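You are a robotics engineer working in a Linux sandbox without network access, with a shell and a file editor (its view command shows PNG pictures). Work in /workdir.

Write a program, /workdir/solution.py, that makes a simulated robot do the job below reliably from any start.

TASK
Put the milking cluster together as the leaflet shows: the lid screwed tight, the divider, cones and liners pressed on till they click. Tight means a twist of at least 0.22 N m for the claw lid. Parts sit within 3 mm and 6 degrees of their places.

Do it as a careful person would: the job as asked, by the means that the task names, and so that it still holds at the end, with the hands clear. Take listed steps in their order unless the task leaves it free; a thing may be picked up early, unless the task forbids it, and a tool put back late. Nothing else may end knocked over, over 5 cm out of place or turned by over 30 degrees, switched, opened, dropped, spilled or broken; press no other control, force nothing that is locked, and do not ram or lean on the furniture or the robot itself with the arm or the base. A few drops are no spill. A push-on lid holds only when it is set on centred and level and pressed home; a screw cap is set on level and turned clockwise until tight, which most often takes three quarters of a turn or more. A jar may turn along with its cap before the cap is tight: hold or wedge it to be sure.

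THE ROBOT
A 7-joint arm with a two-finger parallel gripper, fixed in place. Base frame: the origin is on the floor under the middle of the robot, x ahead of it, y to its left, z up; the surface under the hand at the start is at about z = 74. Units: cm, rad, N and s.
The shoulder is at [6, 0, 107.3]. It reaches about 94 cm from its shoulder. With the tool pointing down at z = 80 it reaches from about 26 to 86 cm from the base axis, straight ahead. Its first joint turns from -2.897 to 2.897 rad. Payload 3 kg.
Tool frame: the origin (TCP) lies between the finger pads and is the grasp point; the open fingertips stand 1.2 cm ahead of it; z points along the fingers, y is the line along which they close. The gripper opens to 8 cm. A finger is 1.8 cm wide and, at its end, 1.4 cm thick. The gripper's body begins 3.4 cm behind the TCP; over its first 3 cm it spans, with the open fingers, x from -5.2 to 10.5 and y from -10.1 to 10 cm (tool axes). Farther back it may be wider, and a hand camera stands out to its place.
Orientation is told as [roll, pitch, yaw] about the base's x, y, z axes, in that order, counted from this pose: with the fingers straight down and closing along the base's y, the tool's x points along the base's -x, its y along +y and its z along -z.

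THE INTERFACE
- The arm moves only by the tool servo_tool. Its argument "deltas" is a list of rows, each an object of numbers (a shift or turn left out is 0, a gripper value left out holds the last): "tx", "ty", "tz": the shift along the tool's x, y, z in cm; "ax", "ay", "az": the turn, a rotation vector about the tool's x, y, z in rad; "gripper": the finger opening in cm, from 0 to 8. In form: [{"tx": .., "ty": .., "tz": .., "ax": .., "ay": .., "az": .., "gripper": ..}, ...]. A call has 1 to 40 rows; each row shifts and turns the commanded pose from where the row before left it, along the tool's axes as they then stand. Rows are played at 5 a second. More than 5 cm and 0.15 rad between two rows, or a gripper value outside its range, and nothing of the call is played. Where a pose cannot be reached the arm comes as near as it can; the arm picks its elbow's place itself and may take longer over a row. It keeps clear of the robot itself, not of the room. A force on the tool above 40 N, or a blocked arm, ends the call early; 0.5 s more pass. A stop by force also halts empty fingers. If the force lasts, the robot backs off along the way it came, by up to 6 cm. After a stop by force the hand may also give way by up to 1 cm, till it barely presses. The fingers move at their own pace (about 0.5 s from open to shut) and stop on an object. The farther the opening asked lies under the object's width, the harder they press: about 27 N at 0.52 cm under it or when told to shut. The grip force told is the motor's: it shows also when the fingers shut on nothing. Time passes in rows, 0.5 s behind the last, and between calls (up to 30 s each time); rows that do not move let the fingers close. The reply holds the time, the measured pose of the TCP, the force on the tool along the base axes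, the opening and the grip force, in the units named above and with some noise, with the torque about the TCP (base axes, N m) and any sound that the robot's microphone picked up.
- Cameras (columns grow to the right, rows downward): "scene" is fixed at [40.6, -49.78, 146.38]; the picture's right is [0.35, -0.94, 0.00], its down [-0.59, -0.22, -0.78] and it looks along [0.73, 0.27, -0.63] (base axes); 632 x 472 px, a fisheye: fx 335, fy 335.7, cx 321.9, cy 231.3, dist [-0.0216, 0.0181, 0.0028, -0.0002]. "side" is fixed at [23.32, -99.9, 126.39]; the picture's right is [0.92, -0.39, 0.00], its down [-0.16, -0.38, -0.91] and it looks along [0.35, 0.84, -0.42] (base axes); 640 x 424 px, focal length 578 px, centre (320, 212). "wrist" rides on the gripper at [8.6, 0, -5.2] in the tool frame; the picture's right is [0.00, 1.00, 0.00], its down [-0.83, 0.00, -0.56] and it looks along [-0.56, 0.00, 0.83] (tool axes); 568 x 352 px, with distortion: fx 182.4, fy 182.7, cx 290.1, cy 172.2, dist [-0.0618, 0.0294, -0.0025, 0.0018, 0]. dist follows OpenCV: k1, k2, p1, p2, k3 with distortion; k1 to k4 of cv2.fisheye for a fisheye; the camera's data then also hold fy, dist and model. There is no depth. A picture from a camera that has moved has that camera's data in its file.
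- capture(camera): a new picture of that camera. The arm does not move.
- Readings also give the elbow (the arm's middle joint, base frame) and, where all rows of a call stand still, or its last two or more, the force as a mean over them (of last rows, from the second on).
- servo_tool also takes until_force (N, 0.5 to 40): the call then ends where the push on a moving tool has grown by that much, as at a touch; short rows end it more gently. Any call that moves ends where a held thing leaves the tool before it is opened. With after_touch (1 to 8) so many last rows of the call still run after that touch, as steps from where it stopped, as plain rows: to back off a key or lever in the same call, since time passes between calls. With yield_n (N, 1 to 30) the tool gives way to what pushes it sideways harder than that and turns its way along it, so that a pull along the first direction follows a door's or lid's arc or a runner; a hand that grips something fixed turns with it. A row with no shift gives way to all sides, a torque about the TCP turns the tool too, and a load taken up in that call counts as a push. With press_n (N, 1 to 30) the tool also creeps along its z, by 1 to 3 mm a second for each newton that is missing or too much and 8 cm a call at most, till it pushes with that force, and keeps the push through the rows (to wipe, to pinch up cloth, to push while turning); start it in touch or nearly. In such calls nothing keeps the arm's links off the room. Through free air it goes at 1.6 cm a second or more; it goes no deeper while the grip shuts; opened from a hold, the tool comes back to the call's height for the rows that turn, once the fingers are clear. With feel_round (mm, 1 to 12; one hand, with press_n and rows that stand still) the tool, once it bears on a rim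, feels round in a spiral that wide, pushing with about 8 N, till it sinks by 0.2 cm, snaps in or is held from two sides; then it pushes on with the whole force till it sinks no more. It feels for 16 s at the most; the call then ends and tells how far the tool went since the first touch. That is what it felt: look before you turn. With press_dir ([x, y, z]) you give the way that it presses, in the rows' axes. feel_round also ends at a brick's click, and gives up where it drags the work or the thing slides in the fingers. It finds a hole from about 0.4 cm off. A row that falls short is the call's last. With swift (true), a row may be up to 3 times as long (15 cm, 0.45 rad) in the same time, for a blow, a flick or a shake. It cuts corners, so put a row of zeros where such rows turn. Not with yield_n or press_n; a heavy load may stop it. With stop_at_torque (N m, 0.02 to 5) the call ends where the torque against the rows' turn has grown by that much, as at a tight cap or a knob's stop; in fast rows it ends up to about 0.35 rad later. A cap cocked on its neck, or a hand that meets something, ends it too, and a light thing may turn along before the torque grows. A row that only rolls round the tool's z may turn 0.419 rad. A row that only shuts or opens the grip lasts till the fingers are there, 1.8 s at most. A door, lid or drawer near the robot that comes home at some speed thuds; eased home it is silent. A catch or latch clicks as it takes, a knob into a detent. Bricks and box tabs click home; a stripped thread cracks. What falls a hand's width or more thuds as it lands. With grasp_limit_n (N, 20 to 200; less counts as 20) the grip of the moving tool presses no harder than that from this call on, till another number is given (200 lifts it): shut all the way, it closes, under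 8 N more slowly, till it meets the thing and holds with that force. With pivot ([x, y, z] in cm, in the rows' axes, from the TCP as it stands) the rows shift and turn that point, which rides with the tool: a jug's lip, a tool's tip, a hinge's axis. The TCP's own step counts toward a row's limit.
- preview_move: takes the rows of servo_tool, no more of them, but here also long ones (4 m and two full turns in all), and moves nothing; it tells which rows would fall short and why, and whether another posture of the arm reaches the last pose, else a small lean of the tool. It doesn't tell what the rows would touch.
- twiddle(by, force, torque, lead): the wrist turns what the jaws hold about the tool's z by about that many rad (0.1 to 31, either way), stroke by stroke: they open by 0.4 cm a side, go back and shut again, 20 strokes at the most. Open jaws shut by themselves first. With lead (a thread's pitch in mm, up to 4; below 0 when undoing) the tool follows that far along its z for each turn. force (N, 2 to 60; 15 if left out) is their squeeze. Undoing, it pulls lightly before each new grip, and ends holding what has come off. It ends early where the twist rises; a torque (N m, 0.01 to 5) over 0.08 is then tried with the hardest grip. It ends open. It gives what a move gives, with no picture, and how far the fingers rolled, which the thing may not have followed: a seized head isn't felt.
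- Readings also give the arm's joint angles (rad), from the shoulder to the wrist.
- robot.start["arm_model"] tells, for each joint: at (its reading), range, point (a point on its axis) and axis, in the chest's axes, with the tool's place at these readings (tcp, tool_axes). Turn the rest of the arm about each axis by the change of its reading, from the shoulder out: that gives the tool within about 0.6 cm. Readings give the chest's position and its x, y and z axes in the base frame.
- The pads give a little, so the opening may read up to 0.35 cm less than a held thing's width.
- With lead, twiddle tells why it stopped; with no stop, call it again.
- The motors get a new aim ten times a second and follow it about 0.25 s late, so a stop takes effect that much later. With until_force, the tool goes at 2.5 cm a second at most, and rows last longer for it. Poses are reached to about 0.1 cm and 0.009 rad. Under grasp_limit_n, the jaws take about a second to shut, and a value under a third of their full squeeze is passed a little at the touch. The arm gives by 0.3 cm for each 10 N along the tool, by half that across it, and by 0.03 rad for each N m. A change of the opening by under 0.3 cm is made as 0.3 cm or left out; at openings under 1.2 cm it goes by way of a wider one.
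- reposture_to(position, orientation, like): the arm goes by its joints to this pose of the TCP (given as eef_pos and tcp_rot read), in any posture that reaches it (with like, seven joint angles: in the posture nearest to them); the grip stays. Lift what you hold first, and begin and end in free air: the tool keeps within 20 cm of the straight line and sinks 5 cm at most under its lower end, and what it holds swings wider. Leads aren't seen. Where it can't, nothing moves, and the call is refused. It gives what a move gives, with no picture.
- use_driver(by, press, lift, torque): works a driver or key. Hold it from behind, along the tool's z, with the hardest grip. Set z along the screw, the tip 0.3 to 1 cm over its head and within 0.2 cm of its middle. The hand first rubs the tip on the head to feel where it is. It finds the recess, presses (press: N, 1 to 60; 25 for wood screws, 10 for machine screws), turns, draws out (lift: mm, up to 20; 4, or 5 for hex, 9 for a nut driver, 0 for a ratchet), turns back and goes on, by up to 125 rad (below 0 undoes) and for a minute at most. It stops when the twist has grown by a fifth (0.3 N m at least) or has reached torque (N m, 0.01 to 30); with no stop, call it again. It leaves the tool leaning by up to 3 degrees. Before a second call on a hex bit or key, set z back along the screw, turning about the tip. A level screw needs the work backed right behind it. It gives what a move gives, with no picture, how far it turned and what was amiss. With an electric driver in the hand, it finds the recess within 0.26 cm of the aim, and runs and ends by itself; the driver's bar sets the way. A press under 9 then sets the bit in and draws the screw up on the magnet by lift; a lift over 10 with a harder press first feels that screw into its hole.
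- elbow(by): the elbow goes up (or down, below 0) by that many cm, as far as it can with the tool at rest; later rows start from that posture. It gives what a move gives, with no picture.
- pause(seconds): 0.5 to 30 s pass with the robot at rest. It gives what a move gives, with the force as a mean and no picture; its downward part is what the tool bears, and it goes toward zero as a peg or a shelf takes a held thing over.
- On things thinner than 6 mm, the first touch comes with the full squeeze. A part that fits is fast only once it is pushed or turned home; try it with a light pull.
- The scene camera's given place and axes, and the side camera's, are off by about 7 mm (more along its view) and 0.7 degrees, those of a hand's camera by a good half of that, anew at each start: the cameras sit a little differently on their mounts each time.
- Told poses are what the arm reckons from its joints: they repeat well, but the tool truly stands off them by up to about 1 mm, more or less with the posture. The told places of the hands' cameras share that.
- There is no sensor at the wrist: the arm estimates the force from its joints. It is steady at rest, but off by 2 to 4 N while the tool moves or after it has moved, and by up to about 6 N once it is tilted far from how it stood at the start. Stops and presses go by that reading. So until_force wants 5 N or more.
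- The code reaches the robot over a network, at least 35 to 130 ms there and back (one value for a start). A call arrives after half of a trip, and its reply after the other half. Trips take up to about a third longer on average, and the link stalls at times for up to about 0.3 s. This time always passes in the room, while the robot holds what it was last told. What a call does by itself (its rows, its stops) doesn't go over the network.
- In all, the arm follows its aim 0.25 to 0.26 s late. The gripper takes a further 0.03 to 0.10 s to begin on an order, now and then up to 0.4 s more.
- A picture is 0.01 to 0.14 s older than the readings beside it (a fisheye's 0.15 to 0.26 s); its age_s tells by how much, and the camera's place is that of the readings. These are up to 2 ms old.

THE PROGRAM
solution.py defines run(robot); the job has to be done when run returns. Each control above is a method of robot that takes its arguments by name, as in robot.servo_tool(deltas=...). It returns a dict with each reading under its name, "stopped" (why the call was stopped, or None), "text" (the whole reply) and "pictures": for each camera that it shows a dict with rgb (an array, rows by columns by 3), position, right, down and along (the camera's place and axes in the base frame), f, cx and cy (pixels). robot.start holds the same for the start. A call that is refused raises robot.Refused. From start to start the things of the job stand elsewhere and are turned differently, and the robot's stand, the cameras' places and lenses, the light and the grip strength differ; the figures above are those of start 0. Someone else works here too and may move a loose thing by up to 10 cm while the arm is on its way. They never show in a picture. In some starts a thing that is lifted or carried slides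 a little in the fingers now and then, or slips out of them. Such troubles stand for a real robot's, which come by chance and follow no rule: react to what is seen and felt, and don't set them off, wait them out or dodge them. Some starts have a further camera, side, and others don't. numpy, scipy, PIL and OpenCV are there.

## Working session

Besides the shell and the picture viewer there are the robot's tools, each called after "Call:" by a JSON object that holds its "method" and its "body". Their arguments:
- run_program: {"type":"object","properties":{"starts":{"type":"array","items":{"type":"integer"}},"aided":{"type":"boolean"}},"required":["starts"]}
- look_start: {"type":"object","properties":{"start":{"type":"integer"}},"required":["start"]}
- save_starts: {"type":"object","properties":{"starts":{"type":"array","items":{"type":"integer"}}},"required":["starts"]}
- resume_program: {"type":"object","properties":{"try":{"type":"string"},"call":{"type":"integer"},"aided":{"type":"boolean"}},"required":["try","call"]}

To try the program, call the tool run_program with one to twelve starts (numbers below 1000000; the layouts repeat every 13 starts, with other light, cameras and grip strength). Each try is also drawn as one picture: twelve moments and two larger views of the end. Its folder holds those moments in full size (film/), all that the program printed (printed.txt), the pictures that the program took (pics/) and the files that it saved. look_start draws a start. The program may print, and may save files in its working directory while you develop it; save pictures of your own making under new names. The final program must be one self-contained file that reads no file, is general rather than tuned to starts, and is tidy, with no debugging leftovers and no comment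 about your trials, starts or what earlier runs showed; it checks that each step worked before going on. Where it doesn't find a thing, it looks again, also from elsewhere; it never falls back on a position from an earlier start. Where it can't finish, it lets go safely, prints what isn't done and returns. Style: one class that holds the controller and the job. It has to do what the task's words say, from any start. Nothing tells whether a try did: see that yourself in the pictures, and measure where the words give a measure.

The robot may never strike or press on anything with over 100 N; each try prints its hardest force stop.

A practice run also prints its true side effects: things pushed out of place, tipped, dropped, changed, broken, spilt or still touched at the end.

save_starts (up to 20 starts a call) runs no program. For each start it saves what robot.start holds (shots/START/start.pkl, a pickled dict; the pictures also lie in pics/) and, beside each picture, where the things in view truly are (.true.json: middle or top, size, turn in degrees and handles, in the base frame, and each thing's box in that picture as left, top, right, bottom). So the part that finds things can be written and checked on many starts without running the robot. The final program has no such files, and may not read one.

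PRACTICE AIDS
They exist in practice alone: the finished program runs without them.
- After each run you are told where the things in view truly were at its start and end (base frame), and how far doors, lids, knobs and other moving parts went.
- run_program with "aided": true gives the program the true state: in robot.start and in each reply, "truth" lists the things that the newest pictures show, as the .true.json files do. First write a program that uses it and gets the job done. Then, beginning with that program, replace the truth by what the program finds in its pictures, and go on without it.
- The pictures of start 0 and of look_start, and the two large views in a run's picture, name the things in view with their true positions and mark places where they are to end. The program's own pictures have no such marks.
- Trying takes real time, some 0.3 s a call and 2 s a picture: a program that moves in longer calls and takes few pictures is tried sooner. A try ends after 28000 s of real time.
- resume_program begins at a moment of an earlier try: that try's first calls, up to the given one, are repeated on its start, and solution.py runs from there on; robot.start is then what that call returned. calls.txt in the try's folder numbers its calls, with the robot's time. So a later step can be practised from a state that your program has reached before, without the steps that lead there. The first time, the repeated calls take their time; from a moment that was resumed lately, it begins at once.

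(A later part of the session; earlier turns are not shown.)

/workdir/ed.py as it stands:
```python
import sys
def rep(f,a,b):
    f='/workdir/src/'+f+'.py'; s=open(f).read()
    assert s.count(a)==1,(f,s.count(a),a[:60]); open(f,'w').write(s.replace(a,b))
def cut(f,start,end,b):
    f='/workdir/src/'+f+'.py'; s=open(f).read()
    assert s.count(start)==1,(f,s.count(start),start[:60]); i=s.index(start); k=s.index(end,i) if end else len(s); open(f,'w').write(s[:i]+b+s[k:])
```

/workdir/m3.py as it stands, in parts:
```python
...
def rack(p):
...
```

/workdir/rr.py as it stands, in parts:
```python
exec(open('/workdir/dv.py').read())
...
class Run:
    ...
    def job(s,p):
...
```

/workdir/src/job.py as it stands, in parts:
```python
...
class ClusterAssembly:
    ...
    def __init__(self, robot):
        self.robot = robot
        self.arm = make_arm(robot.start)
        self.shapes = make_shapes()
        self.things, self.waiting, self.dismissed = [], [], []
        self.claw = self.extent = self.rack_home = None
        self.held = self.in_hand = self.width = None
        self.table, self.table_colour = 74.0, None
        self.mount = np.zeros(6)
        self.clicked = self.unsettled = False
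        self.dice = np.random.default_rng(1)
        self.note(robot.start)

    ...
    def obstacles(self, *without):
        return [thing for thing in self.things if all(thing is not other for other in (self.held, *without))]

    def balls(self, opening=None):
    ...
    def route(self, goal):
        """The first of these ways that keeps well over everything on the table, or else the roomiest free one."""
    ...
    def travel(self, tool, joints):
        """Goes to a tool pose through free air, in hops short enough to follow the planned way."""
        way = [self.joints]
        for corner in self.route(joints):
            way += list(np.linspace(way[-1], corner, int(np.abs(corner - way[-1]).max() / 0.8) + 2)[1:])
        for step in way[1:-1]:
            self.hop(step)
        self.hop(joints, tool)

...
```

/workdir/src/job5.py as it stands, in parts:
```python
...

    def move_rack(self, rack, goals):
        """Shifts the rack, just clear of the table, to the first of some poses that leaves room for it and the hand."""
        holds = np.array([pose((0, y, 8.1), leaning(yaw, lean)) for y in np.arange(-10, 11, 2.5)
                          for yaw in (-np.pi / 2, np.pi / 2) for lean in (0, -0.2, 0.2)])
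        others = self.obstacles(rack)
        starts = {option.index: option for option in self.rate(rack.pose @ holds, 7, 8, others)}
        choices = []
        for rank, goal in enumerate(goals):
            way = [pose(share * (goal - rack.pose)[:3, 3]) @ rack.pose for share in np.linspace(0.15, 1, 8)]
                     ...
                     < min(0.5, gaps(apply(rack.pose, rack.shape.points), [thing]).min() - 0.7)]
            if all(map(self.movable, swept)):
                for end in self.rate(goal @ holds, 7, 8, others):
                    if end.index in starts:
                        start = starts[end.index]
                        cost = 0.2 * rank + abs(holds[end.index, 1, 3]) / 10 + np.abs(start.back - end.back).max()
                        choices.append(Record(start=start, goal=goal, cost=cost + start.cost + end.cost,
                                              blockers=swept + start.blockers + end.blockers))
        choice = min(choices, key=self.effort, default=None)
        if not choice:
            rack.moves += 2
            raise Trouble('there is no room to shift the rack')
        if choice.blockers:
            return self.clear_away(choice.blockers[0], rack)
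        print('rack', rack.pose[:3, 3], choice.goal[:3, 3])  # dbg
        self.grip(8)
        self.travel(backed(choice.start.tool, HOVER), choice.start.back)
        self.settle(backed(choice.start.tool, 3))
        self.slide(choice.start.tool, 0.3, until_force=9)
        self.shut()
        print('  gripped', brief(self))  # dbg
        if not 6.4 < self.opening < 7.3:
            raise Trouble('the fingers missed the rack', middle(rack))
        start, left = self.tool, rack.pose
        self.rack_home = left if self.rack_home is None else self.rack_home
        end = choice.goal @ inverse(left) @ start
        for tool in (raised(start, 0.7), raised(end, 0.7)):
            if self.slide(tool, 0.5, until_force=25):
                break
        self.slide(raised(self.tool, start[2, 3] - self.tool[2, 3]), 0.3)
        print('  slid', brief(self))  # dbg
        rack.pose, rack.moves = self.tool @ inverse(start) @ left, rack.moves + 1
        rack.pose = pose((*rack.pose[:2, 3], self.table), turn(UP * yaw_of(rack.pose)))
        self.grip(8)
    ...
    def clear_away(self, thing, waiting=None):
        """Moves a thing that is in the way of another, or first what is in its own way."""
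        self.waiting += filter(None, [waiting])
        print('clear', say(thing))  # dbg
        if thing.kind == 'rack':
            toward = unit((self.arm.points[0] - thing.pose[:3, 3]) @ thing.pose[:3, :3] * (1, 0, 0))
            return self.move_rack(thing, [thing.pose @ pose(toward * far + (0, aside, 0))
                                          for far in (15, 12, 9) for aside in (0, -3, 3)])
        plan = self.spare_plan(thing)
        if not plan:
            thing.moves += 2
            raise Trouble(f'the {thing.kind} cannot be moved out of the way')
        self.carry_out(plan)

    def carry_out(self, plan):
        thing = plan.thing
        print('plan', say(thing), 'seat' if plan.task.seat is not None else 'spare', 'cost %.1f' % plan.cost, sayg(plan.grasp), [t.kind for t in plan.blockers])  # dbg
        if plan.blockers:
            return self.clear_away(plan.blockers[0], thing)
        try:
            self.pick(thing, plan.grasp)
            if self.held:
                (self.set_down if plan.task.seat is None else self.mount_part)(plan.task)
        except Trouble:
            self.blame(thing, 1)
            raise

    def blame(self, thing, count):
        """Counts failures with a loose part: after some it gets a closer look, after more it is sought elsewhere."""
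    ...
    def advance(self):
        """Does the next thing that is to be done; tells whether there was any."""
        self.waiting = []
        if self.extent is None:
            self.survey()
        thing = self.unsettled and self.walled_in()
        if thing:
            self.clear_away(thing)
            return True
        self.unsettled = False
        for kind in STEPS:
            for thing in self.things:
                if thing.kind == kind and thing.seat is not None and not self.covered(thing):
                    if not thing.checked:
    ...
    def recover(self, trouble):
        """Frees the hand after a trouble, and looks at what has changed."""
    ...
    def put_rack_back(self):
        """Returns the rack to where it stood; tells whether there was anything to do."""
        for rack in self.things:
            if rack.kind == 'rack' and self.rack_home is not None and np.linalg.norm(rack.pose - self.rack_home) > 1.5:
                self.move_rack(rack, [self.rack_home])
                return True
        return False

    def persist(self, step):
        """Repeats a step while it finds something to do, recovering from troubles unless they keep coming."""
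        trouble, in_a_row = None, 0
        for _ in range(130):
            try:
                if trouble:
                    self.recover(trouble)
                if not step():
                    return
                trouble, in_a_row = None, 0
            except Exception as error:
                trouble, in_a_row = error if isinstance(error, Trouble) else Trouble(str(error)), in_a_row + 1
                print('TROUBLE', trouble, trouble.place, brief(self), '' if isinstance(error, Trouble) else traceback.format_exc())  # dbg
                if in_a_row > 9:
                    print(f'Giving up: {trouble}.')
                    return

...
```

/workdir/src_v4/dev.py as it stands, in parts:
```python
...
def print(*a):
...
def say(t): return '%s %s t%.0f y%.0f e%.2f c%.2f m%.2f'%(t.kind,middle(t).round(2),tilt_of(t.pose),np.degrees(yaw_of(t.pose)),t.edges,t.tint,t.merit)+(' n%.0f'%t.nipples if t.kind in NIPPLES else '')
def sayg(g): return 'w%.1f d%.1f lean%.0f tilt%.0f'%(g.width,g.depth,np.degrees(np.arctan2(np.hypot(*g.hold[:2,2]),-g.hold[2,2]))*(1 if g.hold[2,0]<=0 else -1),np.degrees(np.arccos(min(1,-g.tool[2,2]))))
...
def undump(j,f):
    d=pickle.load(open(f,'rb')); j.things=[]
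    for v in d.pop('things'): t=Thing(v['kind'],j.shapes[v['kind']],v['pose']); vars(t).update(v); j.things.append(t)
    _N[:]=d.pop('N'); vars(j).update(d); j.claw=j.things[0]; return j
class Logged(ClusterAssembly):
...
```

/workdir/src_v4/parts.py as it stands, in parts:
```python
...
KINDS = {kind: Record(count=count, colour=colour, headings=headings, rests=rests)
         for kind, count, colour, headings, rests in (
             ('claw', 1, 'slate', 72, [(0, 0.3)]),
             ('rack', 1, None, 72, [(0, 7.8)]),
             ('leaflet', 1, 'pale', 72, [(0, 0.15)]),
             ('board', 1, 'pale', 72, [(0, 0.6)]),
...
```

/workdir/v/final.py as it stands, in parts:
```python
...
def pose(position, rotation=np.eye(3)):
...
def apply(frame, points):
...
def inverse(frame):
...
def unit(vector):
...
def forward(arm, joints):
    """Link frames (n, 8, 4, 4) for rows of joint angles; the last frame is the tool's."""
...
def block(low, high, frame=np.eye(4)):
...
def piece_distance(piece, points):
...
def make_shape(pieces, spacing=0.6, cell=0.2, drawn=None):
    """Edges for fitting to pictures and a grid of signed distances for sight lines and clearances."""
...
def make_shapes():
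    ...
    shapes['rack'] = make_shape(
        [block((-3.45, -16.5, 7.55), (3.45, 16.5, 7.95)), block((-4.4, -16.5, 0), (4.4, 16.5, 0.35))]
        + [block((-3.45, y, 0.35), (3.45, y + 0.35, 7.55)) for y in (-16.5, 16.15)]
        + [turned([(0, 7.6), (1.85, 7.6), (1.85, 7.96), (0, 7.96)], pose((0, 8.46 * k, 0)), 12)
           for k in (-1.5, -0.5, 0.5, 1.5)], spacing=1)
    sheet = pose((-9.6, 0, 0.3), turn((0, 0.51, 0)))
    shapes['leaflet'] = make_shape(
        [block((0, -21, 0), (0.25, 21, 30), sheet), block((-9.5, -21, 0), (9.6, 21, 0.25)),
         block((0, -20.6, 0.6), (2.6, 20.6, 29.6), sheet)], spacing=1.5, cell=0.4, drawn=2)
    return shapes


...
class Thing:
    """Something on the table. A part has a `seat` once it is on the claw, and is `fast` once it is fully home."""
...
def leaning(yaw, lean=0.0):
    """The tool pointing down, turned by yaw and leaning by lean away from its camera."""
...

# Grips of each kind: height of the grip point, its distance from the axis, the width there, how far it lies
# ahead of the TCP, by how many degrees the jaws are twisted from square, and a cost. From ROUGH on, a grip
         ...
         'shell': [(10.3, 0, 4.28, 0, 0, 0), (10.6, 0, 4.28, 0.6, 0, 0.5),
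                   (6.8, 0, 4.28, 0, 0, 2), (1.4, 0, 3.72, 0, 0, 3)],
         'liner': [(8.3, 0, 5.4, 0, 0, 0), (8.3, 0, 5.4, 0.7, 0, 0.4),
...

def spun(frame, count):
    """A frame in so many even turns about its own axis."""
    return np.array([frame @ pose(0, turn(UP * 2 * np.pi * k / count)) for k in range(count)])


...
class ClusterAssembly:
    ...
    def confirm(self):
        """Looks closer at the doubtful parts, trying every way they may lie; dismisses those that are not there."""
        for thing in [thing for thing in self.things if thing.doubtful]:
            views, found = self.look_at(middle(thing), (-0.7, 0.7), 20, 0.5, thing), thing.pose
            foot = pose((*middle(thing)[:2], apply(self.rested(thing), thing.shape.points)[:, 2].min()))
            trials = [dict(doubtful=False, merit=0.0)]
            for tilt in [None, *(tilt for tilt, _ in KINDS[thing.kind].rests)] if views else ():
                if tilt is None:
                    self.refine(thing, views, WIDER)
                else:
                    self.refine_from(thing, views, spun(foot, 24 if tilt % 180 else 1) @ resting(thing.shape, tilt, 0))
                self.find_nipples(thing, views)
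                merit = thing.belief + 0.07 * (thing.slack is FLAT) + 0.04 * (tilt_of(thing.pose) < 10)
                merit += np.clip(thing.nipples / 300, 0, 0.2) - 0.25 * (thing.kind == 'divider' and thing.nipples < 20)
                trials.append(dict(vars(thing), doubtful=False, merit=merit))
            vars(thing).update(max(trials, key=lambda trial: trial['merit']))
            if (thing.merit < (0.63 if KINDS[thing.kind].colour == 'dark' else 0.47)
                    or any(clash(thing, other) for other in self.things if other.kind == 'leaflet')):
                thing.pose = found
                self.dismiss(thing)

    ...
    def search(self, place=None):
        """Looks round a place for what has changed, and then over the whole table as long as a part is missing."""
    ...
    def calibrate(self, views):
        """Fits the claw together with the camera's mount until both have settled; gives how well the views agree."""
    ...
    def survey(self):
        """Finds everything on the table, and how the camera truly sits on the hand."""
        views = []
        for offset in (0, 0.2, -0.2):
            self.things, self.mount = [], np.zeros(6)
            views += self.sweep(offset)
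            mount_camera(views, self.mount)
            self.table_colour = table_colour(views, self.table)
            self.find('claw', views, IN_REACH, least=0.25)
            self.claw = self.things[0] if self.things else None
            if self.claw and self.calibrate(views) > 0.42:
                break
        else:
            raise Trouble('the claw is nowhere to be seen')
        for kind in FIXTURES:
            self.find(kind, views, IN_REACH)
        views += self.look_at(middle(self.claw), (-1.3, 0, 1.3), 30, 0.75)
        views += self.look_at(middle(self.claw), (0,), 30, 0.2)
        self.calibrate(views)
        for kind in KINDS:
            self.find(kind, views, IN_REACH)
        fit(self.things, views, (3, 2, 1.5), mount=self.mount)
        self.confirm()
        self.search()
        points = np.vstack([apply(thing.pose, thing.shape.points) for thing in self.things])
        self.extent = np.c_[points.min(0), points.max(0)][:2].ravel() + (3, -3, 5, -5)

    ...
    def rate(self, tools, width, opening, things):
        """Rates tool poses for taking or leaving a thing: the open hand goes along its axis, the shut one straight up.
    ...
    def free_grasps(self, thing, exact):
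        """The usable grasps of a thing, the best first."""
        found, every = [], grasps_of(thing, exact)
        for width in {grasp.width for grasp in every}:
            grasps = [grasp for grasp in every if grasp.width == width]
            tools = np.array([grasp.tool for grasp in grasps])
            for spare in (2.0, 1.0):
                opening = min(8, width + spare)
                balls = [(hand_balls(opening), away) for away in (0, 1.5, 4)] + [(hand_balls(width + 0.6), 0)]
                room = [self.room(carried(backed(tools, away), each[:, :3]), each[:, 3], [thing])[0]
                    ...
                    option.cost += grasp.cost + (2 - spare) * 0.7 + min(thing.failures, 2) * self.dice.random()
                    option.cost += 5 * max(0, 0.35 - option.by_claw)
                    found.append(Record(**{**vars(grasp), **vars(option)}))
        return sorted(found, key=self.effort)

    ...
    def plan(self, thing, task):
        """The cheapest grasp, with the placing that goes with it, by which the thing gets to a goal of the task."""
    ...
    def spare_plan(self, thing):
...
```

```bash
cd /workdir && ls runs | tail -20; grep -h "confirm" runs/04*/log.txt | cut -c1-220 | awk '{print}' | grep -E "cone|lid" | head -50
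```

```text
035_start106
036_start102
037_start106
038_start106
039_start102
039_start105
039_start106
040_start107
040_start108
040_start109
040_start110
040_start111
040_start112
040_start113
041_start114
041_start115
041_start116
041_start117
041_start118
041_start119
 842 c575 p75   confirm cone [62.8  30.92 76.15] t0 y6 e0.76 c0.69 m0.83 | true-est [-0.   -0.02 -0.05] tilt 0 yaw -110 [(0, 0.81), (0, 0.83), (75, 0.5), (105, 0.5), (176, 0.66)]
1002 c687 p82   confirm cone [76.66 -3.13 75.69] t75 y161 e0.10 c0.02 m0.11 | true-est [-3.26  1.53  4.51] tilt 0 yaw 60 [(106, 0.0), (0, 0.11), (75, 0.11), (105, 0.1), (180, 0.07)]
1029 c696 p84   confirm cone [ 73.94 -15.25  76.15] t0 y-9 e0.37 c0.38 m0.49 | true-est [-0.54  0.85  4.05] tilt 0 yaw -148 [(109, 0.06), (0, 0.49), (75, 0.29), (105, 0.16), (180, 0.18)]
1385 c920 p112   confirm cone [ 77.61 -11.5   75.69] t75 y1 e0.26 c0.01 m0.12 | true-est [-4.21 -2.9   4.51] tilt 0 yaw -148 [(105, 0.07), (0, 0.12), (75, 0.12), (105, 0.11), (180, 0.07)]
1407 c930 p114   confirm cone [ 74.31 -14.62  75.86] t105 y-132 e0.25 c0.17 m0.27 | true-est [-0.91  0.22  4.34] tilt 0 yaw -148 [(75, 0.11), (0, 0.14), (75, 0.1), (105, 0.27), (180, 0.16)]
1519 c1001 p133   confirm cone [65.92 19.9  75.69] t75 y79 e0.83 c0.80 m0.89 | true-est [-0.02  0.    0.01] tilt 75 yaw -171 [(75, 0.88), (0, 0.56), (75, 0.89), (105, 0.66), (180, 0.58)]
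1690 c1123 p150   confirm cone [64.1  43.88 75.69] t75 y46 e0.76 c0.89 m0.89 | true-est [0.1  0.02 0.01] tilt 75 yaw -74 [(75, 0.89), (0, 0.55), (75, 0.89), (105, 0.7), (180, 0.55)]
1774 c1180 p160   confirm cone [64.12 43.87 75.69] t75 y46 e0.74 c0.90 m0.88 | true-est [0.08 0.03 0.01] tilt 75 yaw -74 [(75, 0.88), (0, 0.52), (75, 0.87), (105, 0.71), (180, 0.56)]
1825 c1214 p166   confirm cone [64.09 43.9  75.69] t75 y46 e0.72 c0.90 m0.88 | true-est [0.11 0.   0.01] tilt 75 yaw -74 [(75, 0.88), (0, 0.55), (75, 0.87), (105, 0.71), (180, 0.51)]
2209 c1448 p226   confirm cone [64.11 43.89 75.69] t75 y45 e0.73 c0.89 m0.87 | true-est [0.09 0.01 0.01] tilt 75 yaw -74 [(75, 0.87), (0, 0.56), (75, 0.87), (105, 0.72), (180, 0.52)]
2296 c1505 p236   confirm cone [64.1  43.89 75.69] t75 y46 e0.77 c0.89 m0.90 | true-est [0.1  0.01 0.01] tilt 75 yaw -74 [(75, 0.89), (0, 0.56), (75, 0.9), (105, 0.73), (180, 0.53)]
2347 c1539 p242   confirm cone [64.12 43.9  75.69] t75 y45 e0.74 c0.89 m0.88 | true-est [ 0.08 -0.    0.01] tilt 75 yaw -74 [(75, 0.88), (0, 0.54), (75, 0.88), (105, 0.72), (180, 0.54)]
2565 c1658 p267   confirm cone [ 72.94 -15.69  76.6 ] t0 y-1 e0.25 c0.06 m0.23 | true-est [0.46 1.29 3.6 ] tilt 0 yaw -148 [(16, 0.0), (0, 0.23), (75, 0.07), (105, 0.07), (173, 0.21)]
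2706 c1728 p286   confirm cone [74.77 -9.8  76.15] t0 y11 e0.12 c0.00 m0.11 | true-est [-1.37 -4.6   4.05] tilt 0 yaw -148 [(0, 0.11), (0, 0.11), (75, 0.07), (105, 0.07), (180, 0.07)]
2740 c1736 p288   confirm cone [59.13 -1.32 76.15] t180 y150 e0.20 c0.03 m0.15 | true-est [ 1.47 -0.28  4.05] tilt 0 yaw 163 [(27, 0.0), (0, 0.11), (75, 0.07), (105, 0.07), (180, 0.15)]
 843 c602 p76   confirm cone [77.16 21.02 75.86] t105 y23 e0.57 c0.77 m0.73 | true-est [ 0.04 -0.12 -0.06] tilt 105 yaw -64 [(75, 0.7), (0, 0.5), (75, 0.72), (105, 0.73), (180, 0.5)]
 978 c705 p87   confirm cone [43.97 42.95 75.69] t75 y148 e0.66 c0.90 m0.84 | true-est [ 0.03 -0.05  0.01] tilt 75 yaw 66 [(75, 0.84), (0, 0.54), (75, 0.83), (105, 0.63), (180, 0.51)]
1106 c788 p99   confirm cone [53.83 37.18 76.15] t0 y3 e0.70 c0.73 m0.82 | true-est [ 0.07 -0.08 -0.05] tilt 0 yaw 96 [(0, 0.8), (0, 0.82), (75, 0.48), (105, 0.48), (180, 0.64)]
1275 c907 p113   confirm cone [49.02 19.64 75.7 ] t75 y-169 e0.64 c0.89 m0.82 | true-est [-0.02 -0.04  0.  ] tilt 75 yaw 175 [(75, 0.82), (0, 0.59), (75, 0.82), (105, 0.64), (180, 0.58)]
1338 c947 p120   confirm cone [49.32 15.11 76.15] t180 y-4 e0.75 c0.84 m0.86 | true-est [-0.02 -0.11 -0.05] tilt 180 yaw 111 [(0, 0.72), (0, 0.73), (75, 0.43), (105, 0.5), (180, 0.86)]
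1506 c1049 p135   confirm cone [59.86 25.93 75.79] t109 y-55 e0.70 c0.89 m0.79 | true-est [ 0.04 -0.13  0.01] tilt 105 yaw -163 [(109, 0.79), (0, 0.51), (75, 0.59), (109, 0.78), (180, 0.48)]
1618 c1112 p145   confirm cone [64.54 23.14 76.15] t0 y-3 e0.69 c0.75 m0.83  [(180, 0.78), (0, 0.83), (75, 0.49), (105, 0.51), (180, 0.78)]
1812 c1232 p162   confirm cone [56.56 28.01 75.69] t75 y119 e0.64 c0.87 m0.82 | true-est [ 0.04 -0.01  0.01] tilt 75 yaw 41 [(12, 0.44), (0, 0.58), (75, 0.82), (105, 0.65), (180, 0.47)]
```

```bash
cd /workdir && python - <<'P'
import glob,re,collections,numpy as np
S=collections.defaultdict(lambda:[[],[]])
for f in sorted(glob.glob('runs/0[234]*/log.txt')):
    n=int(f.split('/')[1][:3])
    if n<26: continue
    for l in open(f):
        m=re.search(r'confirm (\w+) \[(.*?)\] t(\d+) .* m(-?[\d.]+).*true-est \[(.*?)\]',l)
        if m:
            d=np.array(m[5].split(),float); true=np.linalg.norm(d)<1.5
            S[m[1]][true].append((float(m[4]),f.split('/')[1],l.split()[2]))
for k,(F,T) in S.items():
    print(k,'true',len(T),sorted(T)[:7]); print('    false',len(F),sorted(F)[-7:])
P
```

```text
Traceback (most recent call last):
  File "<stdin>", line 10, in <module>
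TypeError: list indices must be integers or slices, not numpy.bool
```

```bash
cd /workdir && cat > cstat.py <<'P'
import glob,re,collections,numpy as np
S=collections.defaultdict(lambda:[[],[]])
for f in sorted(glob.glob('runs/0[2345]*/log.txt')):
    n=int(f.split('/')[1][:3])
    if n<24: continue
    for l in open(f):
        m=re.search(r'confirm (\w+) \[(.*?)\] t(\d+) .* m(-?[\d.]+).*true-est \[(.*?)\]',l)
        if m:
            d=np.array(m[5].split(),float); true=int(np.linalg.norm(d)<1.5)
            S[m[1]][true].append((float(m[4]),f.split('/')[1].replace('_start','/'),l.split()[2]))
sh=lambda L:' '.join('%.2f(%s %s)'%x for x in L)
for k,(F,T) in S.items():
    print(k,'true',len(T),sh(sorted(T)[:8])); print('    false',len(F),sh(sorted(F)[-7:]))
P
python cstat.py
```

```text
lid true 26 0.46(028/42 p50) 0.63(028/42 p69) 0.70(029/42 p57) 0.71(029/42 p63) 0.73(029/49 p57) 0.77(028/36 p50) 0.78(035/106 p48) 0.79(029/44 p80)
    false 0 
divider true 21 0.78(029/42 p124) 0.82(029/42 p81) 0.83(029/42 p100) 0.83(035/105 p110) 0.86(029/42 p119) 0.87(029/42 p143) 0.88(035/105 p176) 0.91(029/49 p70)
    false 84 0.92(030/42 p466) 0.92(030/42 p76) 0.92(030/47 p129) 0.92(030/47 p129) 0.94(030/42 p266) 0.97(027/36 p117) 0.97(027/36 p117)
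liner true 28 0.85(032/52 p255) 0.87(031/52 p150) 0.87(040/111 p47) 0.87(041/115 p103) 0.88(040/111 p49) 0.89(041/115 p110) 0.90(032/52 p157) 0.91(032/52 p245)
    false 52 0.62(035/102 p308) 0.63(032/52 p224) 0.63(033/69 p133) 0.64(032/52 p302) 0.65(035/102 p300) 0.66(032/52 p294) 0.68(032/52 p283)
cone true 70 0.00(031/62 p103) 0.00(031/62 p125) 0.00(031/62 p125) 0.00(031/62 p142) 0.00(031/62 p164) 0.00(031/62 p181) 0.00(031/62 p201) 0.00(031/62 p218)
    false 61 0.46(031/62 p443) 0.49(041/115 p84) 0.53(031/62 p318) 0.54(031/62 p531) 0.57(031/62 p223) 0.72(031/62 p227) 0.92(031/62 p344)
seal true 10 0.80(029/44 p43) 0.86(029/47 p61) 0.86(030/44 p38) 0.90(029/42 p41) 0.91(028/42 p34) 0.93(028/36 p29) 0.96(029/47 p68) 0.97(029/44 p50)
    false 5 0.50(028/34 p95) 0.52(028/34 p39) 0.53(028/34 p134) 0.54(028/34 p153) 0.57(028/34 p175)
ball true 7 0.90(029/47 p35) 0.94(029/42 p30) 0.94(029/44 p32) 0.94(029/49 p25) 0.95(029/47 p45) 0.98(030/47 p35) 0.99(030/42 p30)
    false 20 0.54(030/39 p190) 0.54(030/39 p47) 0.60(030/39 p523) 0.61(030/39 p466) 0.63(030/39 p412) 0.64(030/39 p144) 0.69(030/39 p94)
shell true 28 0.28(040/111 p160) 0.59(041/118 p126) 0.66(040/111 p162) 0.69(030/44 p22) 0.70(033/58 p130) 0.74(029/49 p140) 0.74(030/44 p20) 0.75(029/44 p20)
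    false 43 0.46(041/118 p590) 0.48(041/118 p151) 0.48(041/118 p691) 0.55(041/118 p195) 0.60(041/118 p128) 0.62(041/118 p228) 0.66(029/49 p87)
```

```bash
cd /workdir && sed -i 's/if n<24: continue/if n<24 or "031_start62" in f: continue/' cstat.py && python cstat.py | grep -A1 -E "^cone|^ball|^divider" | cut -c1-400; grep -h "confirm divider" runs/030*/log.txt runs/03[1-9]*/log.txt runs/04*/log.txt | cut -c1-170 | tail -12
```

```text
divider true 21 0.78(029/42 p124) 0.82(029/42 p81) 0.83(029/42 p100) 0.83(035/105 p110) 0.86(029/42 p119) 0.87(029/42 p143) 0.88(035/105 p176) 0.91(029/49 p70)
    false 84 0.92(030/42 p466) 0.92(030/42 p76) 0.92(030/47 p129) 0.92(030/47 p129) 0.94(030/42 p266) 0.97(027/36 p117) 0.97(027/36 p117)
--
cone true 46 0.45(029/42 p268) 0.47(029/42 p169) 0.47(029/42 p256) 0.49(029/42 p232) 0.60(029/49 p89) 0.65(029/49 p102) 0.65(029/49 p109) 0.66(029/42 p162)
    false 19 0.26(030/44 p361) 0.26(030/44 p416) 0.27(030/44 p359) 0.27(041/115 p114) 0.30(030/44 p404) 0.42(030/44 p363) 0.49(041/115 p84)
--
ball true 7 0.90(029/47 p35) 0.94(029/42 p30) 0.94(029/44 p32) 0.94(029/49 p25) 0.95(029/47 p45) 0.98(030/47 p35) 0.99(030/42 p30)
    false 20 0.54(030/39 p190) 0.54(030/39 p47) 0.60(030/39 p523) 0.61(030/39 p466) 0.63(030/39 p412) 0.64(030/39 p144) 0.69(030/39 p94)
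1461 c872 p153   confirm divider [71.72  6.26 75.76] t56 y47 e0.38 c0.98 m0.68 n-5 | true-est [-4.72  5.74  7.34] tilt 0 yaw -174 [(113, 0.64), (0, 0.67), (180, 0.67), (1
1251 c805 p110   confirm divider [ 68.51 -13.49  75.55] t0 y46 e0.43 c0.87 m0.83 n33 | true-est [-0.21 -0.21  0.05] tilt 0 yaw -42 [(0, 0.36), (0, 0.83), (180, 0.37), (10
1306 c848 p117   confirm divider [ 68.48 -13.51  75.55] t0 y48 e0.56 c0.88 m0.94 n39 | true-est [-0.18 -0.19  0.05] tilt 0 yaw -42 [(0, 0.94), (0, 0.9), (180, 0.77), (109
1360 c888 p124   confirm divider [ 68.47 -13.51  75.55] t0 y48 e0.56 c0.89 m0.95 n41 | true-est [-0.17 -0.19  0.05] tilt 0 yaw -42 [(0, 0.95), (0, 0.94), (180, 0.84), (10
1442 c931 p131   confirm divider [ 71.8  -13.53  75.1 ] t180 y-135 e0.29 c0.86 m0.32 n-3 | true-est [-3.5  -0.17  0.5 ] tilt 0 yaw -42 [(98, 0.31), (0, 0.32), (180, 0.32)
1540 c994 p148   confirm divider [ 46.45 -53.27  75.1 ] t180 y69 e0.60 c0.86 m0.00 n8 | true-est [21.85 39.57  0.5 ] tilt 0 yaw -42 []
1540 c994 p148   confirm divider [52.9  -7.19 75.1 ] t180 y166 e0.50 c0.80 m0.00 n5 | true-est [15.4  -6.51  0.5 ] tilt 0 yaw -42 []
1581 c1004 p150   confirm divider [63.9  -9.99 75.1 ] t0 y36 e0.30 c0.89 m0.37 n-1 | true-est [ 4.4  -3.71  0.5 ] tilt 0 yaw -42 [(94, 0.18), (0, 0.37), (180, 0.22), (110
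1651 c1066 p167   confirm divider [ 46.18 -52.75  75.62] t24 y48 e0.80 c0.94 m0.00 n15 | true-est [22.12 39.05 -0.02] tilt 0 yaw -42 []
1690 c1075 p169   confirm divider [ 71.6  -13.38  75.1 ] t0 y55 e0.36 c0.93 m0.44 n-2 | true-est [-3.3  -0.32  0.5 ] tilt 0 yaw -42 [(93, 0.2), (0, 0.44), (180, 0.36), (1
1730 c1085 p171   confirm divider [62.38 -3.69 74.89] t99 y18 e0.31 c0.80 m0.29 n10 | true-est [  5.92 -10.01   0.71] tilt 0 yaw -42 [(99, 0.29), (0, 0.21), (180, 0.17), 
1788 c1108 p176   confirm divider [ 68.54 -13.49  75.55] t0 y48 e0.50 c0.88 m0.88 n33 | true-est [-0.24 -0.21  0.05] tilt 0 yaw -42 [(46, 0.64), (0, 0.88), (180, 0.43), (
```

View /workdir/start0/pics/000_side.png

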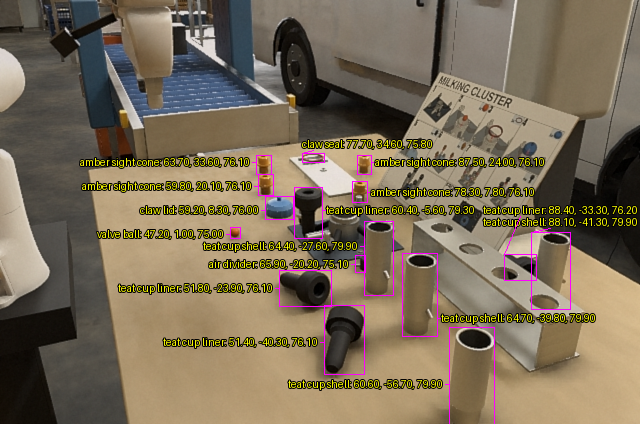

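```bash
cd /workdir; grep -h "TROUBLE\|rack\|plan shell\|clear\|confirm shell" runs/041_start118/log.txt | cut -c1-150 | sed -n 1,48p
```

```text
  51 c47 p14   found rack [ 78.62 -37.03  77.98] t0 y-1 e0.66 c0.66 m0.83
  92 c70 p18 clear liner [ 78.22 -14.31  76.13] t77 y-108 e0.89 c0.99 m1.25
 121 c75 p19   track liner [ 78.17 -14.26  76.13] t77 y-108 e0.76 c0.99 m1.25 shift 0.07 turn -0.2 | true-est [ 0.13 -0.04 -0.03] tilt 77 yaw 114
 128 c81 p20   track liner [ 78.17 -14.28  76.13] t77 y-108 e0.69 c0.91 m1.25 shift 0.02 turn 0.1 | true-est [ 0.13 -0.02 -0.03] tilt 77 yaw 114
 177 c112 p24   track ball [59.64  5.96 74.96] t0 y-0 e0.83 c0.95 m1.46 shift 0.08 turn -0.0 | true-est [ 0.06 -0.06  0.04] tilt 0 yaw -165
 184 c118 p25   track ball [59.66  6.01 74.96] t0 y-0 e0.85 c0.96 m1.46 shift 0.05 turn -0.0 | true-est [ 0.04 -0.11  0.04] tilt 0 yaw -165
 231 c154 p28   track seal [77.88 29.98 75.8 ] t0 y-0 e0.90 c0.95 m1.48 shift 0.07 turn 0.0 | true-est [0.12 0.02 0.  ] tilt 0 yaw -90
 238 c160 p29   track seal [77.89 29.99 75.8 ] t0 y-0 e0.74 c0.91 m1.48 shift 0.01 turn -0.0 | true-est [0.11 0.01 0.  ] tilt 0 yaw -90
 343 c242 p37   track lid [91.92 21.37 76.  ] t0 y-0 e0.71 c0.99 m1.26 shift 0.05 turn 0.0 | true-est [ 0.08  0.03 -0.  ] tilt 0 yaw -101
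 349 c248 p38   track lid [91.93 21.37 76.  ] t0 y-0 e0.70 c0.93 m1.26 shift 0.01 turn -0.0 | true-est [ 0.07  0.03 -0.  ] tilt 0 yaw -101
 386 c273 p41 clear shell [77.75 -2.82 79.9 ] t0 y-26 e0.87 c0.87 m1.15 n16
 386 c273 p41 plan shell [77.75 -2.82 79.9 ] t0 y-26 e0.87 c0.87 m1.15 n16 spare cost 0.2 w4.3 d0.0 lean0 tilt0 []
 393 c278 p42   track shell [77.68 -2.8  79.9 ] t0 y-19 e0.75 c0.75 m1.15 n16 shift 0.07 turn 6.5 | true-est [ 0.1  -0.02 -0.  ] tilt 0 yaw 69
 400 c284 p43   track shell [77.66 -2.84 79.9 ] t0 y-21 e0.73 c0.73 m1.15 n16 shift 0.05 turn -2.3 | true-est [ 0.13  0.04 -0.  ] tilt 0 yaw 69
 442 c316 p47   track lid [55.45 13.41 76.  ] t0 y-120 e0.72 c0.75 m1.26 shift 0.05 turn 0.0 | true-est [ 0.15 -0.01 -0.  ] tilt 0 yaw -41
 449 c322 p48   track lid [55.41 13.42 76.  ] t0 y-120 e0.75 c0.74 m1.26 shift 0.05 turn -0.0 | true-est [ 0.19 -0.02  0.  ] tilt 0 yaw -41
 539 c366 p53   track divider [ 67.69 -14.1   75.55] t0 y44 e0.47 c0.86 m1.16 n204 shift 0.02 turn -0.3 | true-est [0.01 0.1  0.05] tilt 0 yaw -45
 546 c372 p54   track divider [ 67.6  -14.06  75.55] t0 y44 e0.51 c0.71 m1.16 n204 shift 0.09 turn 0.5 | true-est [0.1  0.06 0.05] tilt 0 yaw -45
 644 c449 p62   track cone [67.7  12.52 76.15] t0 y0 e0.71 c0.96 m1.19 shift 0.07 turn 0.0 | true-est [ 0.1  -0.02 -0.05] tilt 0 yaw 119
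 651 c455 p63   track cone [67.67 12.52 76.15] t0 y0 e0.66 c0.85 m1.19 shift 0.03 turn 0.0 | true-est [ 0.13 -0.02 -0.05] tilt 0 yaw 119
 709 c503 p66   track cone [64.83 20.91 76.15] t0 y0 e0.68 c0.78 m1.28 shift 0.06 turn 0.0 | true-est [ 0.07 -0.01 -0.05] tilt 0 yaw 88
 715 c509 p67   track cone [64.82 20.94 76.15] t0 y0 e0.65 c0.65 m1.28 shift 0.03 turn 0.0 | true-est [ 0.08 -0.04 -0.05] tilt 0 yaw 88
 776 c556 p70   track cone [57.04 22.65 76.15] t0 y-0 e0.77 c0.98 m1.17 shift 0.05 turn 0.0 | true-est [ 0.06  0.05 -0.05] tilt 0 yaw -120
 783 c562 p71   track cone [57.   22.63 76.15] t0 y-0 e0.66 c0.85 m1.17 shift 0.05 turn 0.0 | true-est [ 0.1   0.07 -0.05] tilt 0 yaw -120
 839 c608 p74   track cone [47.78 22.19 76.15] t0 y0 e0.75 c0.98 m1.26 shift 0.01 turn 0.0 | true-est [ 0.02  0.01 -0.05] tilt 0 yaw -16
 845 c614 p75   track cone [47.78 22.17 76.15] t0 y0 e0.74 c0.99 m1.26 shift 0.02 turn -0.0 | true-est [ 0.02  0.03 -0.05] tilt 0 yaw -16
 894 c652 p77 plan shell [ 67.99 -27.49  79.9 ] t0 y-153 e0.80 c0.80 m1.12 n46 seat cost 0.2 w4.3 d0.0 lean0 tilt0 []
 901 c656 p78   track shell [ 67.96 -27.51  79.9 ] t0 y-149 e0.80 c0.80 m1.12 n46 shift 0.04 turn 3.3 | true-est [ 0.02 -0.01  0.  ] tilt 0 yaw -62
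 906 c660 p79   track shell [ 67.94 -27.48  79.9 ] t0 y-149 e0.73 c0.73 m1.12 n46 shift 0.04 turn 0.2 | true-est [ 0.03 -0.04  0.  ] tilt 0 yaw -62
1104 c818 p98 plan shell [ 46.92 -19.23  79.9 ] t0 y132 e0.76 c0.76 m1.05 n34 seat cost 0.2 w4.3 d0.0 lean0 tilt0 []
1113 c823 p99   track shell [ 46.85 -19.2   79.9 ] t0 y124 e0.71 c0.71 m1.05 n34 shift 0.07 turn -8.3 | true-est [ 0.05 -0.06  0.  ] tilt 0 yaw -139
1120 c829 p100   track shell [ 46.86 -19.21  79.9 ] t0 y124 e0.65 c0.65 m1.05 n34 shift 0.01 turn 0.0 | true-est [ 0.05 -0.05  0.  ] tilt 0 yaw -139
1220 c908 p107 plan shell [ 55.63 -30.46  79.9 ] t0 y-62 e0.83 c0.83 m1.15 n20 seat cost 0.3 w4.3 d0.0 lean-8 tilt8 []
1227 c912 p108   track shell [ 55.59 -30.45  79.9 ] t0 y-66 e0.72 c0.72 m1.15 n20 shift 0.04 turn -4.6 | true-est [ 0.19 -0.05 -0.  ] tilt 0 yaw 30
1234 c918 p109   track shell [ 55.6  -30.46  79.9 ] t0 y-67 e0.71 c0.71 m1.15 n20 shift 0.01 turn -0.5 | true-est [ 0.19 -0.04 -0.  ] tilt 0 yaw 30
1348 c1007 p119 plan shell [ 57.35 -42.31  79.9 ] t0 y66 e0.88 c0.88 m1.17 n50 seat cost 0.2 w4.3 d0.0 lean0 tilt0 []
1356 c1012 p120   track shell [ 57.37 -42.25  79.9 ] t0 y64 e0.83 c0.83 m1.17 n50 shift 0.07 turn -2.2 | true-est [-0.02 -0.04 -0.  ] tilt 0 yaw 157
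1361 c1016 p121   track shell [ 57.39 -42.25  79.9 ] t0 y64 e0.84 c0.84 m1.17 n50 shift 0.02 turn 0.1 | true-est [-0.04 -0.04 -0.  ] tilt 0 yaw 157
1379 c1030 p121 TROUBLE the shell slipped out [ 61.64 -29.99  74.  ] p [61.64, -29.99, 100.83] F [0.3, 2.5, -0.6] g 0.0/24.9 the held thing left the t
1418 c1054 p126   confirm shell [ 71.4  -36.85  76.39] t95 y178 e0.58 c0.58 m0.59 n2 | true-est [0.29 0.59 0.8 ] tilt 87 yaw -121 [(95, 0.59), (0, 0.2
1438 c1061 p128   confirm shell [ 77.77 -26.69  77.48] t70 y-114 e0.57 c0.57 m0.60 n7 | true-est [-5.9  -9.6  -1.21] tilt 87 yaw -121 [(70, 0.6), (0, 
1555 c1135 p147   confirm shell [ 75.44 -46.7   76.14] t90 y-20 e0.24 c0.24 m0.31 n0 | true-est [-4.29 10.49  0.69] tilt 87 yaw -121 [(89, 0.01), (0, 
1588 c1146 p149   confirm shell [ 76.1  -28.43  79.9 ] t0 y-36 e0.28 c0.28 m0.40 n3 | true-est [-4.95 -7.75 -3.2 ] tilt 87 yaw -121 [(95, 0.01), (0, 0
1619 c1155 p151   confirm shell [ 78.5  -27.33  76.14] t90 y75 e0.41 c0.41 m0.48 n2 | true-est [-7.06 -9.18  0.03] tilt 87 yaw -121 [(90, 0.48), (0, 0
1729 c1228 p170   confirm shell [ 71.4  -36.85  76.27] t86 y108 e0.71 c0.71 m0.77 n18 | true-est [0.04 0.   0.03] tilt 87 yaw -121 [(86, 0.77), (0, 0.
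1879 c1344 p191 plan shell [ 71.4  -36.85  76.27] t86 y108 e0.71 c0.71 m0.77 n18 spare cost 4.9 w4.3 d0.0 lean-88 tilt4 ['rack']
1879 c1344 p191 clear rack [ 78.62 -37.03  77.98] t0 y-1 e0.67 c0.67 m0.83
1879 c1344 p191 rack [ 78.62 -37.03  74.  ] [ 63.62 -36.81  74.  ]
```

```bash
cd /workdir && cp -r src src_v5 && python - <<'P'
from ed import *
# conveyor
rep('parts',"""         block((0, -20.6, 0.6), (2.6, 20.6, 29.6), sheet)], spacing=1.5, cell=0.4, drawn=2)
""","""         block((0, -20.6, 0.6), (2.6, 20.6, 29.6), sheet)], spacing=1.5, cell=0.4, drawn=2)
    shapes['conveyor'] = make_shape([block((-45, 62.5, -10), (22, 100, 12.3))], spacing=3, cell=1)  # from the claw
""")
rep('job',"self.things, self.waiting, self.dismissed = [], [], []","self.things, self.furniture, self.waiting, self.dismissed, self.failed_grasps = [], [], [], [], []")
rep('job',"""        return [thing for thing in self.things if all(thing is not other for other in (self.held, *without))]
""","""        return [thing for thing in self.things + self.furniture if thing not in (self.held, *without)]
""")
rep('job2',"""        self.calibrate(views)
        for kind in KINDS:""","""        self.calibrate(views)
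        self.furniture = [Thing('conveyor', self.shapes['conveyor'], self.claw.pose)]
        for kind in KINDS:""")
# taboo
rep('job5',"""        except Trouble:
            self.blame(thing, 1)
""","""        except Trouble:
            self.failed_grasps.append(plan.grasp.tool)
            self.blame(thing, 1)
""")
rep('job3',"""                    option.cost += 5 * max(0, 0.35 - option.by_claw)
""","""                    option.cost += 5 * max(0, 0.35 - option.by_claw)
                    option.cost += 1.5 * sum(alike(option.tool, failed) for failed in self.failed_grasps)
""")
rep('hand','''def spun(frame, count):''','''def alike(tool, other):
    return np.linalg.norm((tool - other) * (1, 1, 1, 0.2)) < 0.8


def spun(frame, count):''')
# rack
rep('hand','''# Grips of each kind:''','''def rack_gap(where, thing):
    """The least gap between a thing and the space that the rack takes up in a pose."""
    space = block((-4.4, -16.5, -5), (4.4, 16.5, 8.7))
    return piece_distance(space, apply(inverse(where) @ thing.pose, thing.shape.points)).min()


def rack_sweeps(rack, goal, thing):
    """Whether the rack runs into a thing on its straight way to a goal."""
    way = [pose(share * (goal - rack.pose)[:3, 3]) @ rack.pose for share in np.linspace(0.15, 1, 8)]
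    return min(rack_gap(where, thing) for where in way) < min(0.5, rack_gap(rack.pose, thing) - 0.7)


# Grips of each kind:''')
cut('job5','    def move_rack(self, rack, goals):','        choice = min(choices','''    def rack_goals(self, rack, thing):
        """Poses of the rack, with their costs, that make room at a thing; at worst by pushing it out first."""
        if self.rack_home is None:
            self.rack_home = rack.pose
        for nearer in (0, 9, 12, 15, 20, 25):
            for aside in (0, -3, 3):
                goal = pose((-nearer, aside, 0)) @ self.rack_home
                shift, gap = (goal - rack.pose)[:3, 3], rack_gap(goal, thing)
                cost = 0.03 * np.linalg.norm(shift) + 0.05 * abs(aside)
                if rack_sweeps(rack, goal, thing):
                    if shift[0] < -7:
                        yield goal, cost + 5
                elif gap > rack_gap(rack.pose, thing) + 3:
                    yield goal, cost + 0.2 * max(0, 16 - gap)

    def move_rack(self, rack, goals, pushed=None):
        """Shifts the rack, just clear of the table, to the best of some goals that leave room for it and the hand."""
        holds = np.array([pose((0, y, 8.1), leaning(yaw, lean)) for y in np.arange(-10, 11, 2.5)
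                          for yaw in (-np.pi / 2, np.pi / 2) for lean in (0, -0.2, 0.2)])
        others = self.obstacles(rack)
        starts = {option.index: option for option in self.rate(rack.pose @ holds, 7, 8, others)}
        choices = []
        for goal, cost in goals:
            swept = [thing for thing in others if thing is not pushed and rack_sweeps(rack, goal, thing)]
            for end in self.rate(goal @ holds, 7, 8, others) if all(map(self.movable, swept)) else ():
                if end.index in starts:
                    start = starts[end.index]
                    awkward = abs(holds[end.index, 1, 3]) / 10 + np.abs(start.back - end.back).max()
                    choices.append(Record(start=start, goal=goal, cost=cost + awkward + start.cost + end.cost,
                                          blockers=swept + start.blockers + end.blockers))
''')
rep('job5',"""        self.rack_home = left if self.rack_home is None else self.rack_home
""","")
cut('job5',"            toward = unit((self.arm.points[0] - thing.pose","        plan = self.spare_plan(thing)\n        if not plan:","""            return self.move_rack(thing, self.rack_goals(thing, waiting), waiting)
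""")
rep('job5',"self.move_rack(rack, [self.rack_home])","self.move_rack(rack, [(self.rack_home, 0)])")
rep('job5','''        """Does the next thing that is to be done; tells whether there was any."""
        self.waiting = []
''','''        """Does the next thing that is to be done; tells whether there was any."""
''')
rep('job5','''                if trouble:
                    self.recover(trouble)
''','''                self.waiting = []
                if trouble:
                    self.recover(trouble)
''')
rep('hand',"(6.8, 0, 4.28, 0, 0, 2), (1.4, 0, 3.72, 0, 0, 3)],","(6.8, 0, 4.28, 0, 0, 2), (6.8, 0, 4.28, 0.8, 0, 3.2), (1.4, 0, 3.72, 0, 0, 3), (1.4, 0, 3.72, 0.7, 0, 4)],")
# thresholds
rep('job2',"""            if (thing.merit < (0.63 if KINDS[thing.kind].colour == 'dark' else 0.47)
""","""            if (thing.merit < {'liner': 0.72, 'ball': 0.72, 'shell': 0.63, 'divider': 0.63}.get(thing.kind, 0.56)
""")
P
grep -n "clear_away" src/job*.py | cut -c1-120; grep -n "reposture" runs/041_start118/calls.txt | sed -n 20,26p | cut -c1-200; sed -n 655,672p runs/041_start118/calls.txt | cut -c1-140
```

```text
src/job5.py:154:            return self.clear_away(choice.blockers[0], rack)
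src/job5.py:177:    def clear_away(self, thing, waiting=None):
src/job5.py:193:            return self.clear_away(plan.blockers[0], thing)
src/job5.py:274:            self.clear_away(thing)
src/job5.py:296:                    self.clear_away(thing)
48:48 65.0 s reposture_to
49:49 66.8 s reposture_to
50:50 68.7 s reposture_to
51:51 70.5 s reposture_to
52:52 72.3 s reposture_to
53:53 74.1 s reposture_to
56:56 76.8 s reposture_to
655 901.5 s pause
656 901.6 s capture
657 904.2 s servo_tool
658 905.2 s servo_tool
659 906.2 s pause
660 906.3 s capture
661 907.3 s servo_tool
662 908.2 s servo_tool
663 909.2 s servo_tool
664 910.2 s servo_tool
665 913.1 s servo_tool
666 914.1 s servo_tool
667 915.1 s servo_tool
668 916.0 s servo_tool
669 917.0 s servo_tool
670 919.0 s servo_tool
671 919.9 s servo_tool
672 922.2 s servo_tool
```

```bash
cd /workdir && python - <<'P'
from ed import *
cut('job','        """Goes to a tool pose through free air, in hops','        for step in way[1:-1]:','''        """Goes to a tool pose through free air, in hops short enough to follow the planned way and to carry gently."""
        way = [self.joints]
        for corner in self.route(joints):
            start, end = forward(self.arm, [way[-1], corner])[:, 7, :3, 3]
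            count = max(np.abs(corner - way[-1]).max() / 0.8, np.linalg.norm(end - start) / 9 if self.held else 0)
            way += list(np.linspace(way[-1], corner, int(count) + 2)[1:])
''')
rep('dev',"vars(j).update(d); j.claw=j.things[0]; return j","vars(j).update(d); j.claw=j.things[0]; j.furniture=[Thing('conveyor',j.shapes['conveyor'],j.claw.pose)]; return j")
P
./build.sh src/dev.py; cat dv.py | head -30; cat > t1.py <<'P'
exec(open('rr.py').read())
import time
R=Run('041_start118'); j=R.job(191); j.waiting=[]; j.dismissed=[]
print([say(t) for t in j.things if t.seat is None and t.kind in('shell','rack','liner')])
j=R.job(192)
sh=[t for t in j.things if t.kind=='shell' and t.seat is None]
rack=[t for t in j.things if t.kind=='rack'][0]
for s in sh:
    t0=time.time(); G=j.free_grasps(s,False); print(say(s),len(G),time.time()-t0)
    for g in G[:5]: print('  ',sayg(g),g.cost,[b.kind for b in g.blockers])
    for g,c in j.rack_goals(rack,s): print(g[:3,3],c)
print(j.claw.pose)
P
python t1.py 2>&1 | cut -c1-400 | tail -40
```

```text
exec(open('/workdir/off.py').read())
exec(open('/workdir/src/hand.py').read()); exec(''.join(l for f in sorted(glob.glob('/workdir/src/job*.py')) for l in open(f) if 'claw = Thing' not in l or '# dbg' not in l))
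def newjob(s=3): return ClusterAssembly(Record(start=pickle.load(open(f'/workdir/shots/{s}/start.pkl','rb'))))
def save(j,f): pickle.dump(([{k:v for k,v in vars(t).items() if k!='shape'} for t in j.things],j.mount,j.table_colour,j.table),open(f,'wb'))
def load(j,f):
    T,j.mount,j.table_colour,j.table=pickle.load(open(f,'rb')); j.things=[Record(shape=j.shapes[t['kind']],**t) for t in T]; return j
def vs_truth(t,TR):
    c=apply(t.pose,t.shape.middle if t.kind=='shell' else UP*t.shape.middle[2]); Q=[q for q in TR if t.kind==q['name'].split()[-1]]
    if not Q: return '(%.1f %.1f %.0f)'%(*c[:2],np.degrees(yaw_of(t.pose)))
    q=min(Q,key=lambda q:np.linalg.norm(c-q['centre'])); o='e%.1f t%.0f/%d'%(np.linalg.norm(c-q['centre']),tilt_of(t.pose),q['tilt'])
    if t.kind in NIPPLES: o+=' y%.0f n%.0f'%(np.degrees(wrapped(yaw_of(t.pose)-np.radians(q['yaw']-90),NIPPLES[t.kind])),t.nipples)
    return o
COL={'claw':(120,90,60),'rack':(160,160,160),'leaflet':(200,200,120),'board':(230,230,230),'shell':(90,160,90),'liner':(0,0,0),'lid':(255,120,0),'cone':(0,170,255),'seal':(0,0,255),'ball':(0,90,255),'divider':(120,0,120)}
def topmap(j,box=(45,100,-62,10),k=7,tag='',balls=None):
    im=np.full((int((box[1]-box[0])*k),int((box[3]-box[2])*k),3),(170,205,225),np.uint8); px=lambda p:np.c_[(box[3]-p[:,1])*k,(box[1]-p[:,0])*k].astype(int)
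    for r in (80,85,90): cv2.circle(im,tuple(px(np.array([[6.,0]]))[0].tolist()),int(r*k),(140,170,190),1)
    for t in j.things:
        for q in px(apply(t.pose,t.shape.points)): cv2.circle(im,tuple(q.tolist()),1,COL[t.kind],-1)
    if balls is not None:
        for q,r in zip(px(balls),balls[:,3]): cv2.circle(im,tuple(q.tolist()),int(r*k),(0,0,200),1)
    cv2.putText(im,tag,(4,18),0,.7,(0,0,255),2); cv2.rectangle(im,(0,0),im.shape[1::-1],(0,0,0),2); return im
['rack [ 78.62 -37.03  77.98] t0 y-1 e0.67 c0.67 m0.83', 'liner [53.35 -3.95 76.13] t77 y-88 e0.91 c0.99 m1.35', 'liner [ 54.38 -17.27  76.29] t81 y-156 e0.92 c0.99 m1.28', 'liner [ 71.59 -55.46  76.13] t77 y-23 e0.93 c0.96 m1.26', 'liner [ 47.1  -55.12  76.13] t77 y-51 e0.94 c0.97 m1.25', 'shell [ 71.4  -36.85  76.27] t86 y108 e0.71 c0.71 m0.77 n18']
shell [ 71.4  -36.85  76.27] t86 y108 e0.71 c0.71 m0.77 n18 338 0.6872644424438477
   w3.7 d0.0 lean96 tilt11 3.128939706328696 []
   w3.7 d0.0 lean96 tilt12 3.137810883768367 []
   w3.7 d0.0 lean88 tilt7 3.1723201876984564 []
   w3.7 d0.0 lean104 tilt18 3.1762524973544752 []
   w3.7 d0.0 lean104 tilt19 3.184824649235163 []
[ 69.62 -37.03  74.  ] 5.27
[ 69.62 -40.03  74.  ] 5.4346049894151545
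[ 69.62 -34.03  74.  ] 5.4346049894151545
[ 66.62 -37.03  74.  ] 5.36
[ 66.62 -40.03  74.  ] 5.52107950630559
[ 66.62 -34.03  74.  ] 5.52107950630559
[ 63.62 -37.03  74.  ] 5.45
[ 63.62 -40.03  74.  ] 5.608911756223351
[ 63.62 -34.03  74.  ] 5.608911756223351
[ 58.62 -37.03  74.  ] 5.6
[ 58.62 -40.03  74.  ] 5.756712452484701
[ 58.62 -34.03  74.  ] 5.756712452484701
[ 53.62 -37.03  74.  ] 5.75
[ 53.62 -40.03  74.  ] 5.90538069872085
[ 53.62 -34.03  74.  ] 5.90538069872085
[[ 1.    0.    0.   66.94]
 [-0.    1.    0.   -8.02]
 [-0.   -0.    1.   74.  ]
 [ 0.    0.    0.    1.  ]]
```

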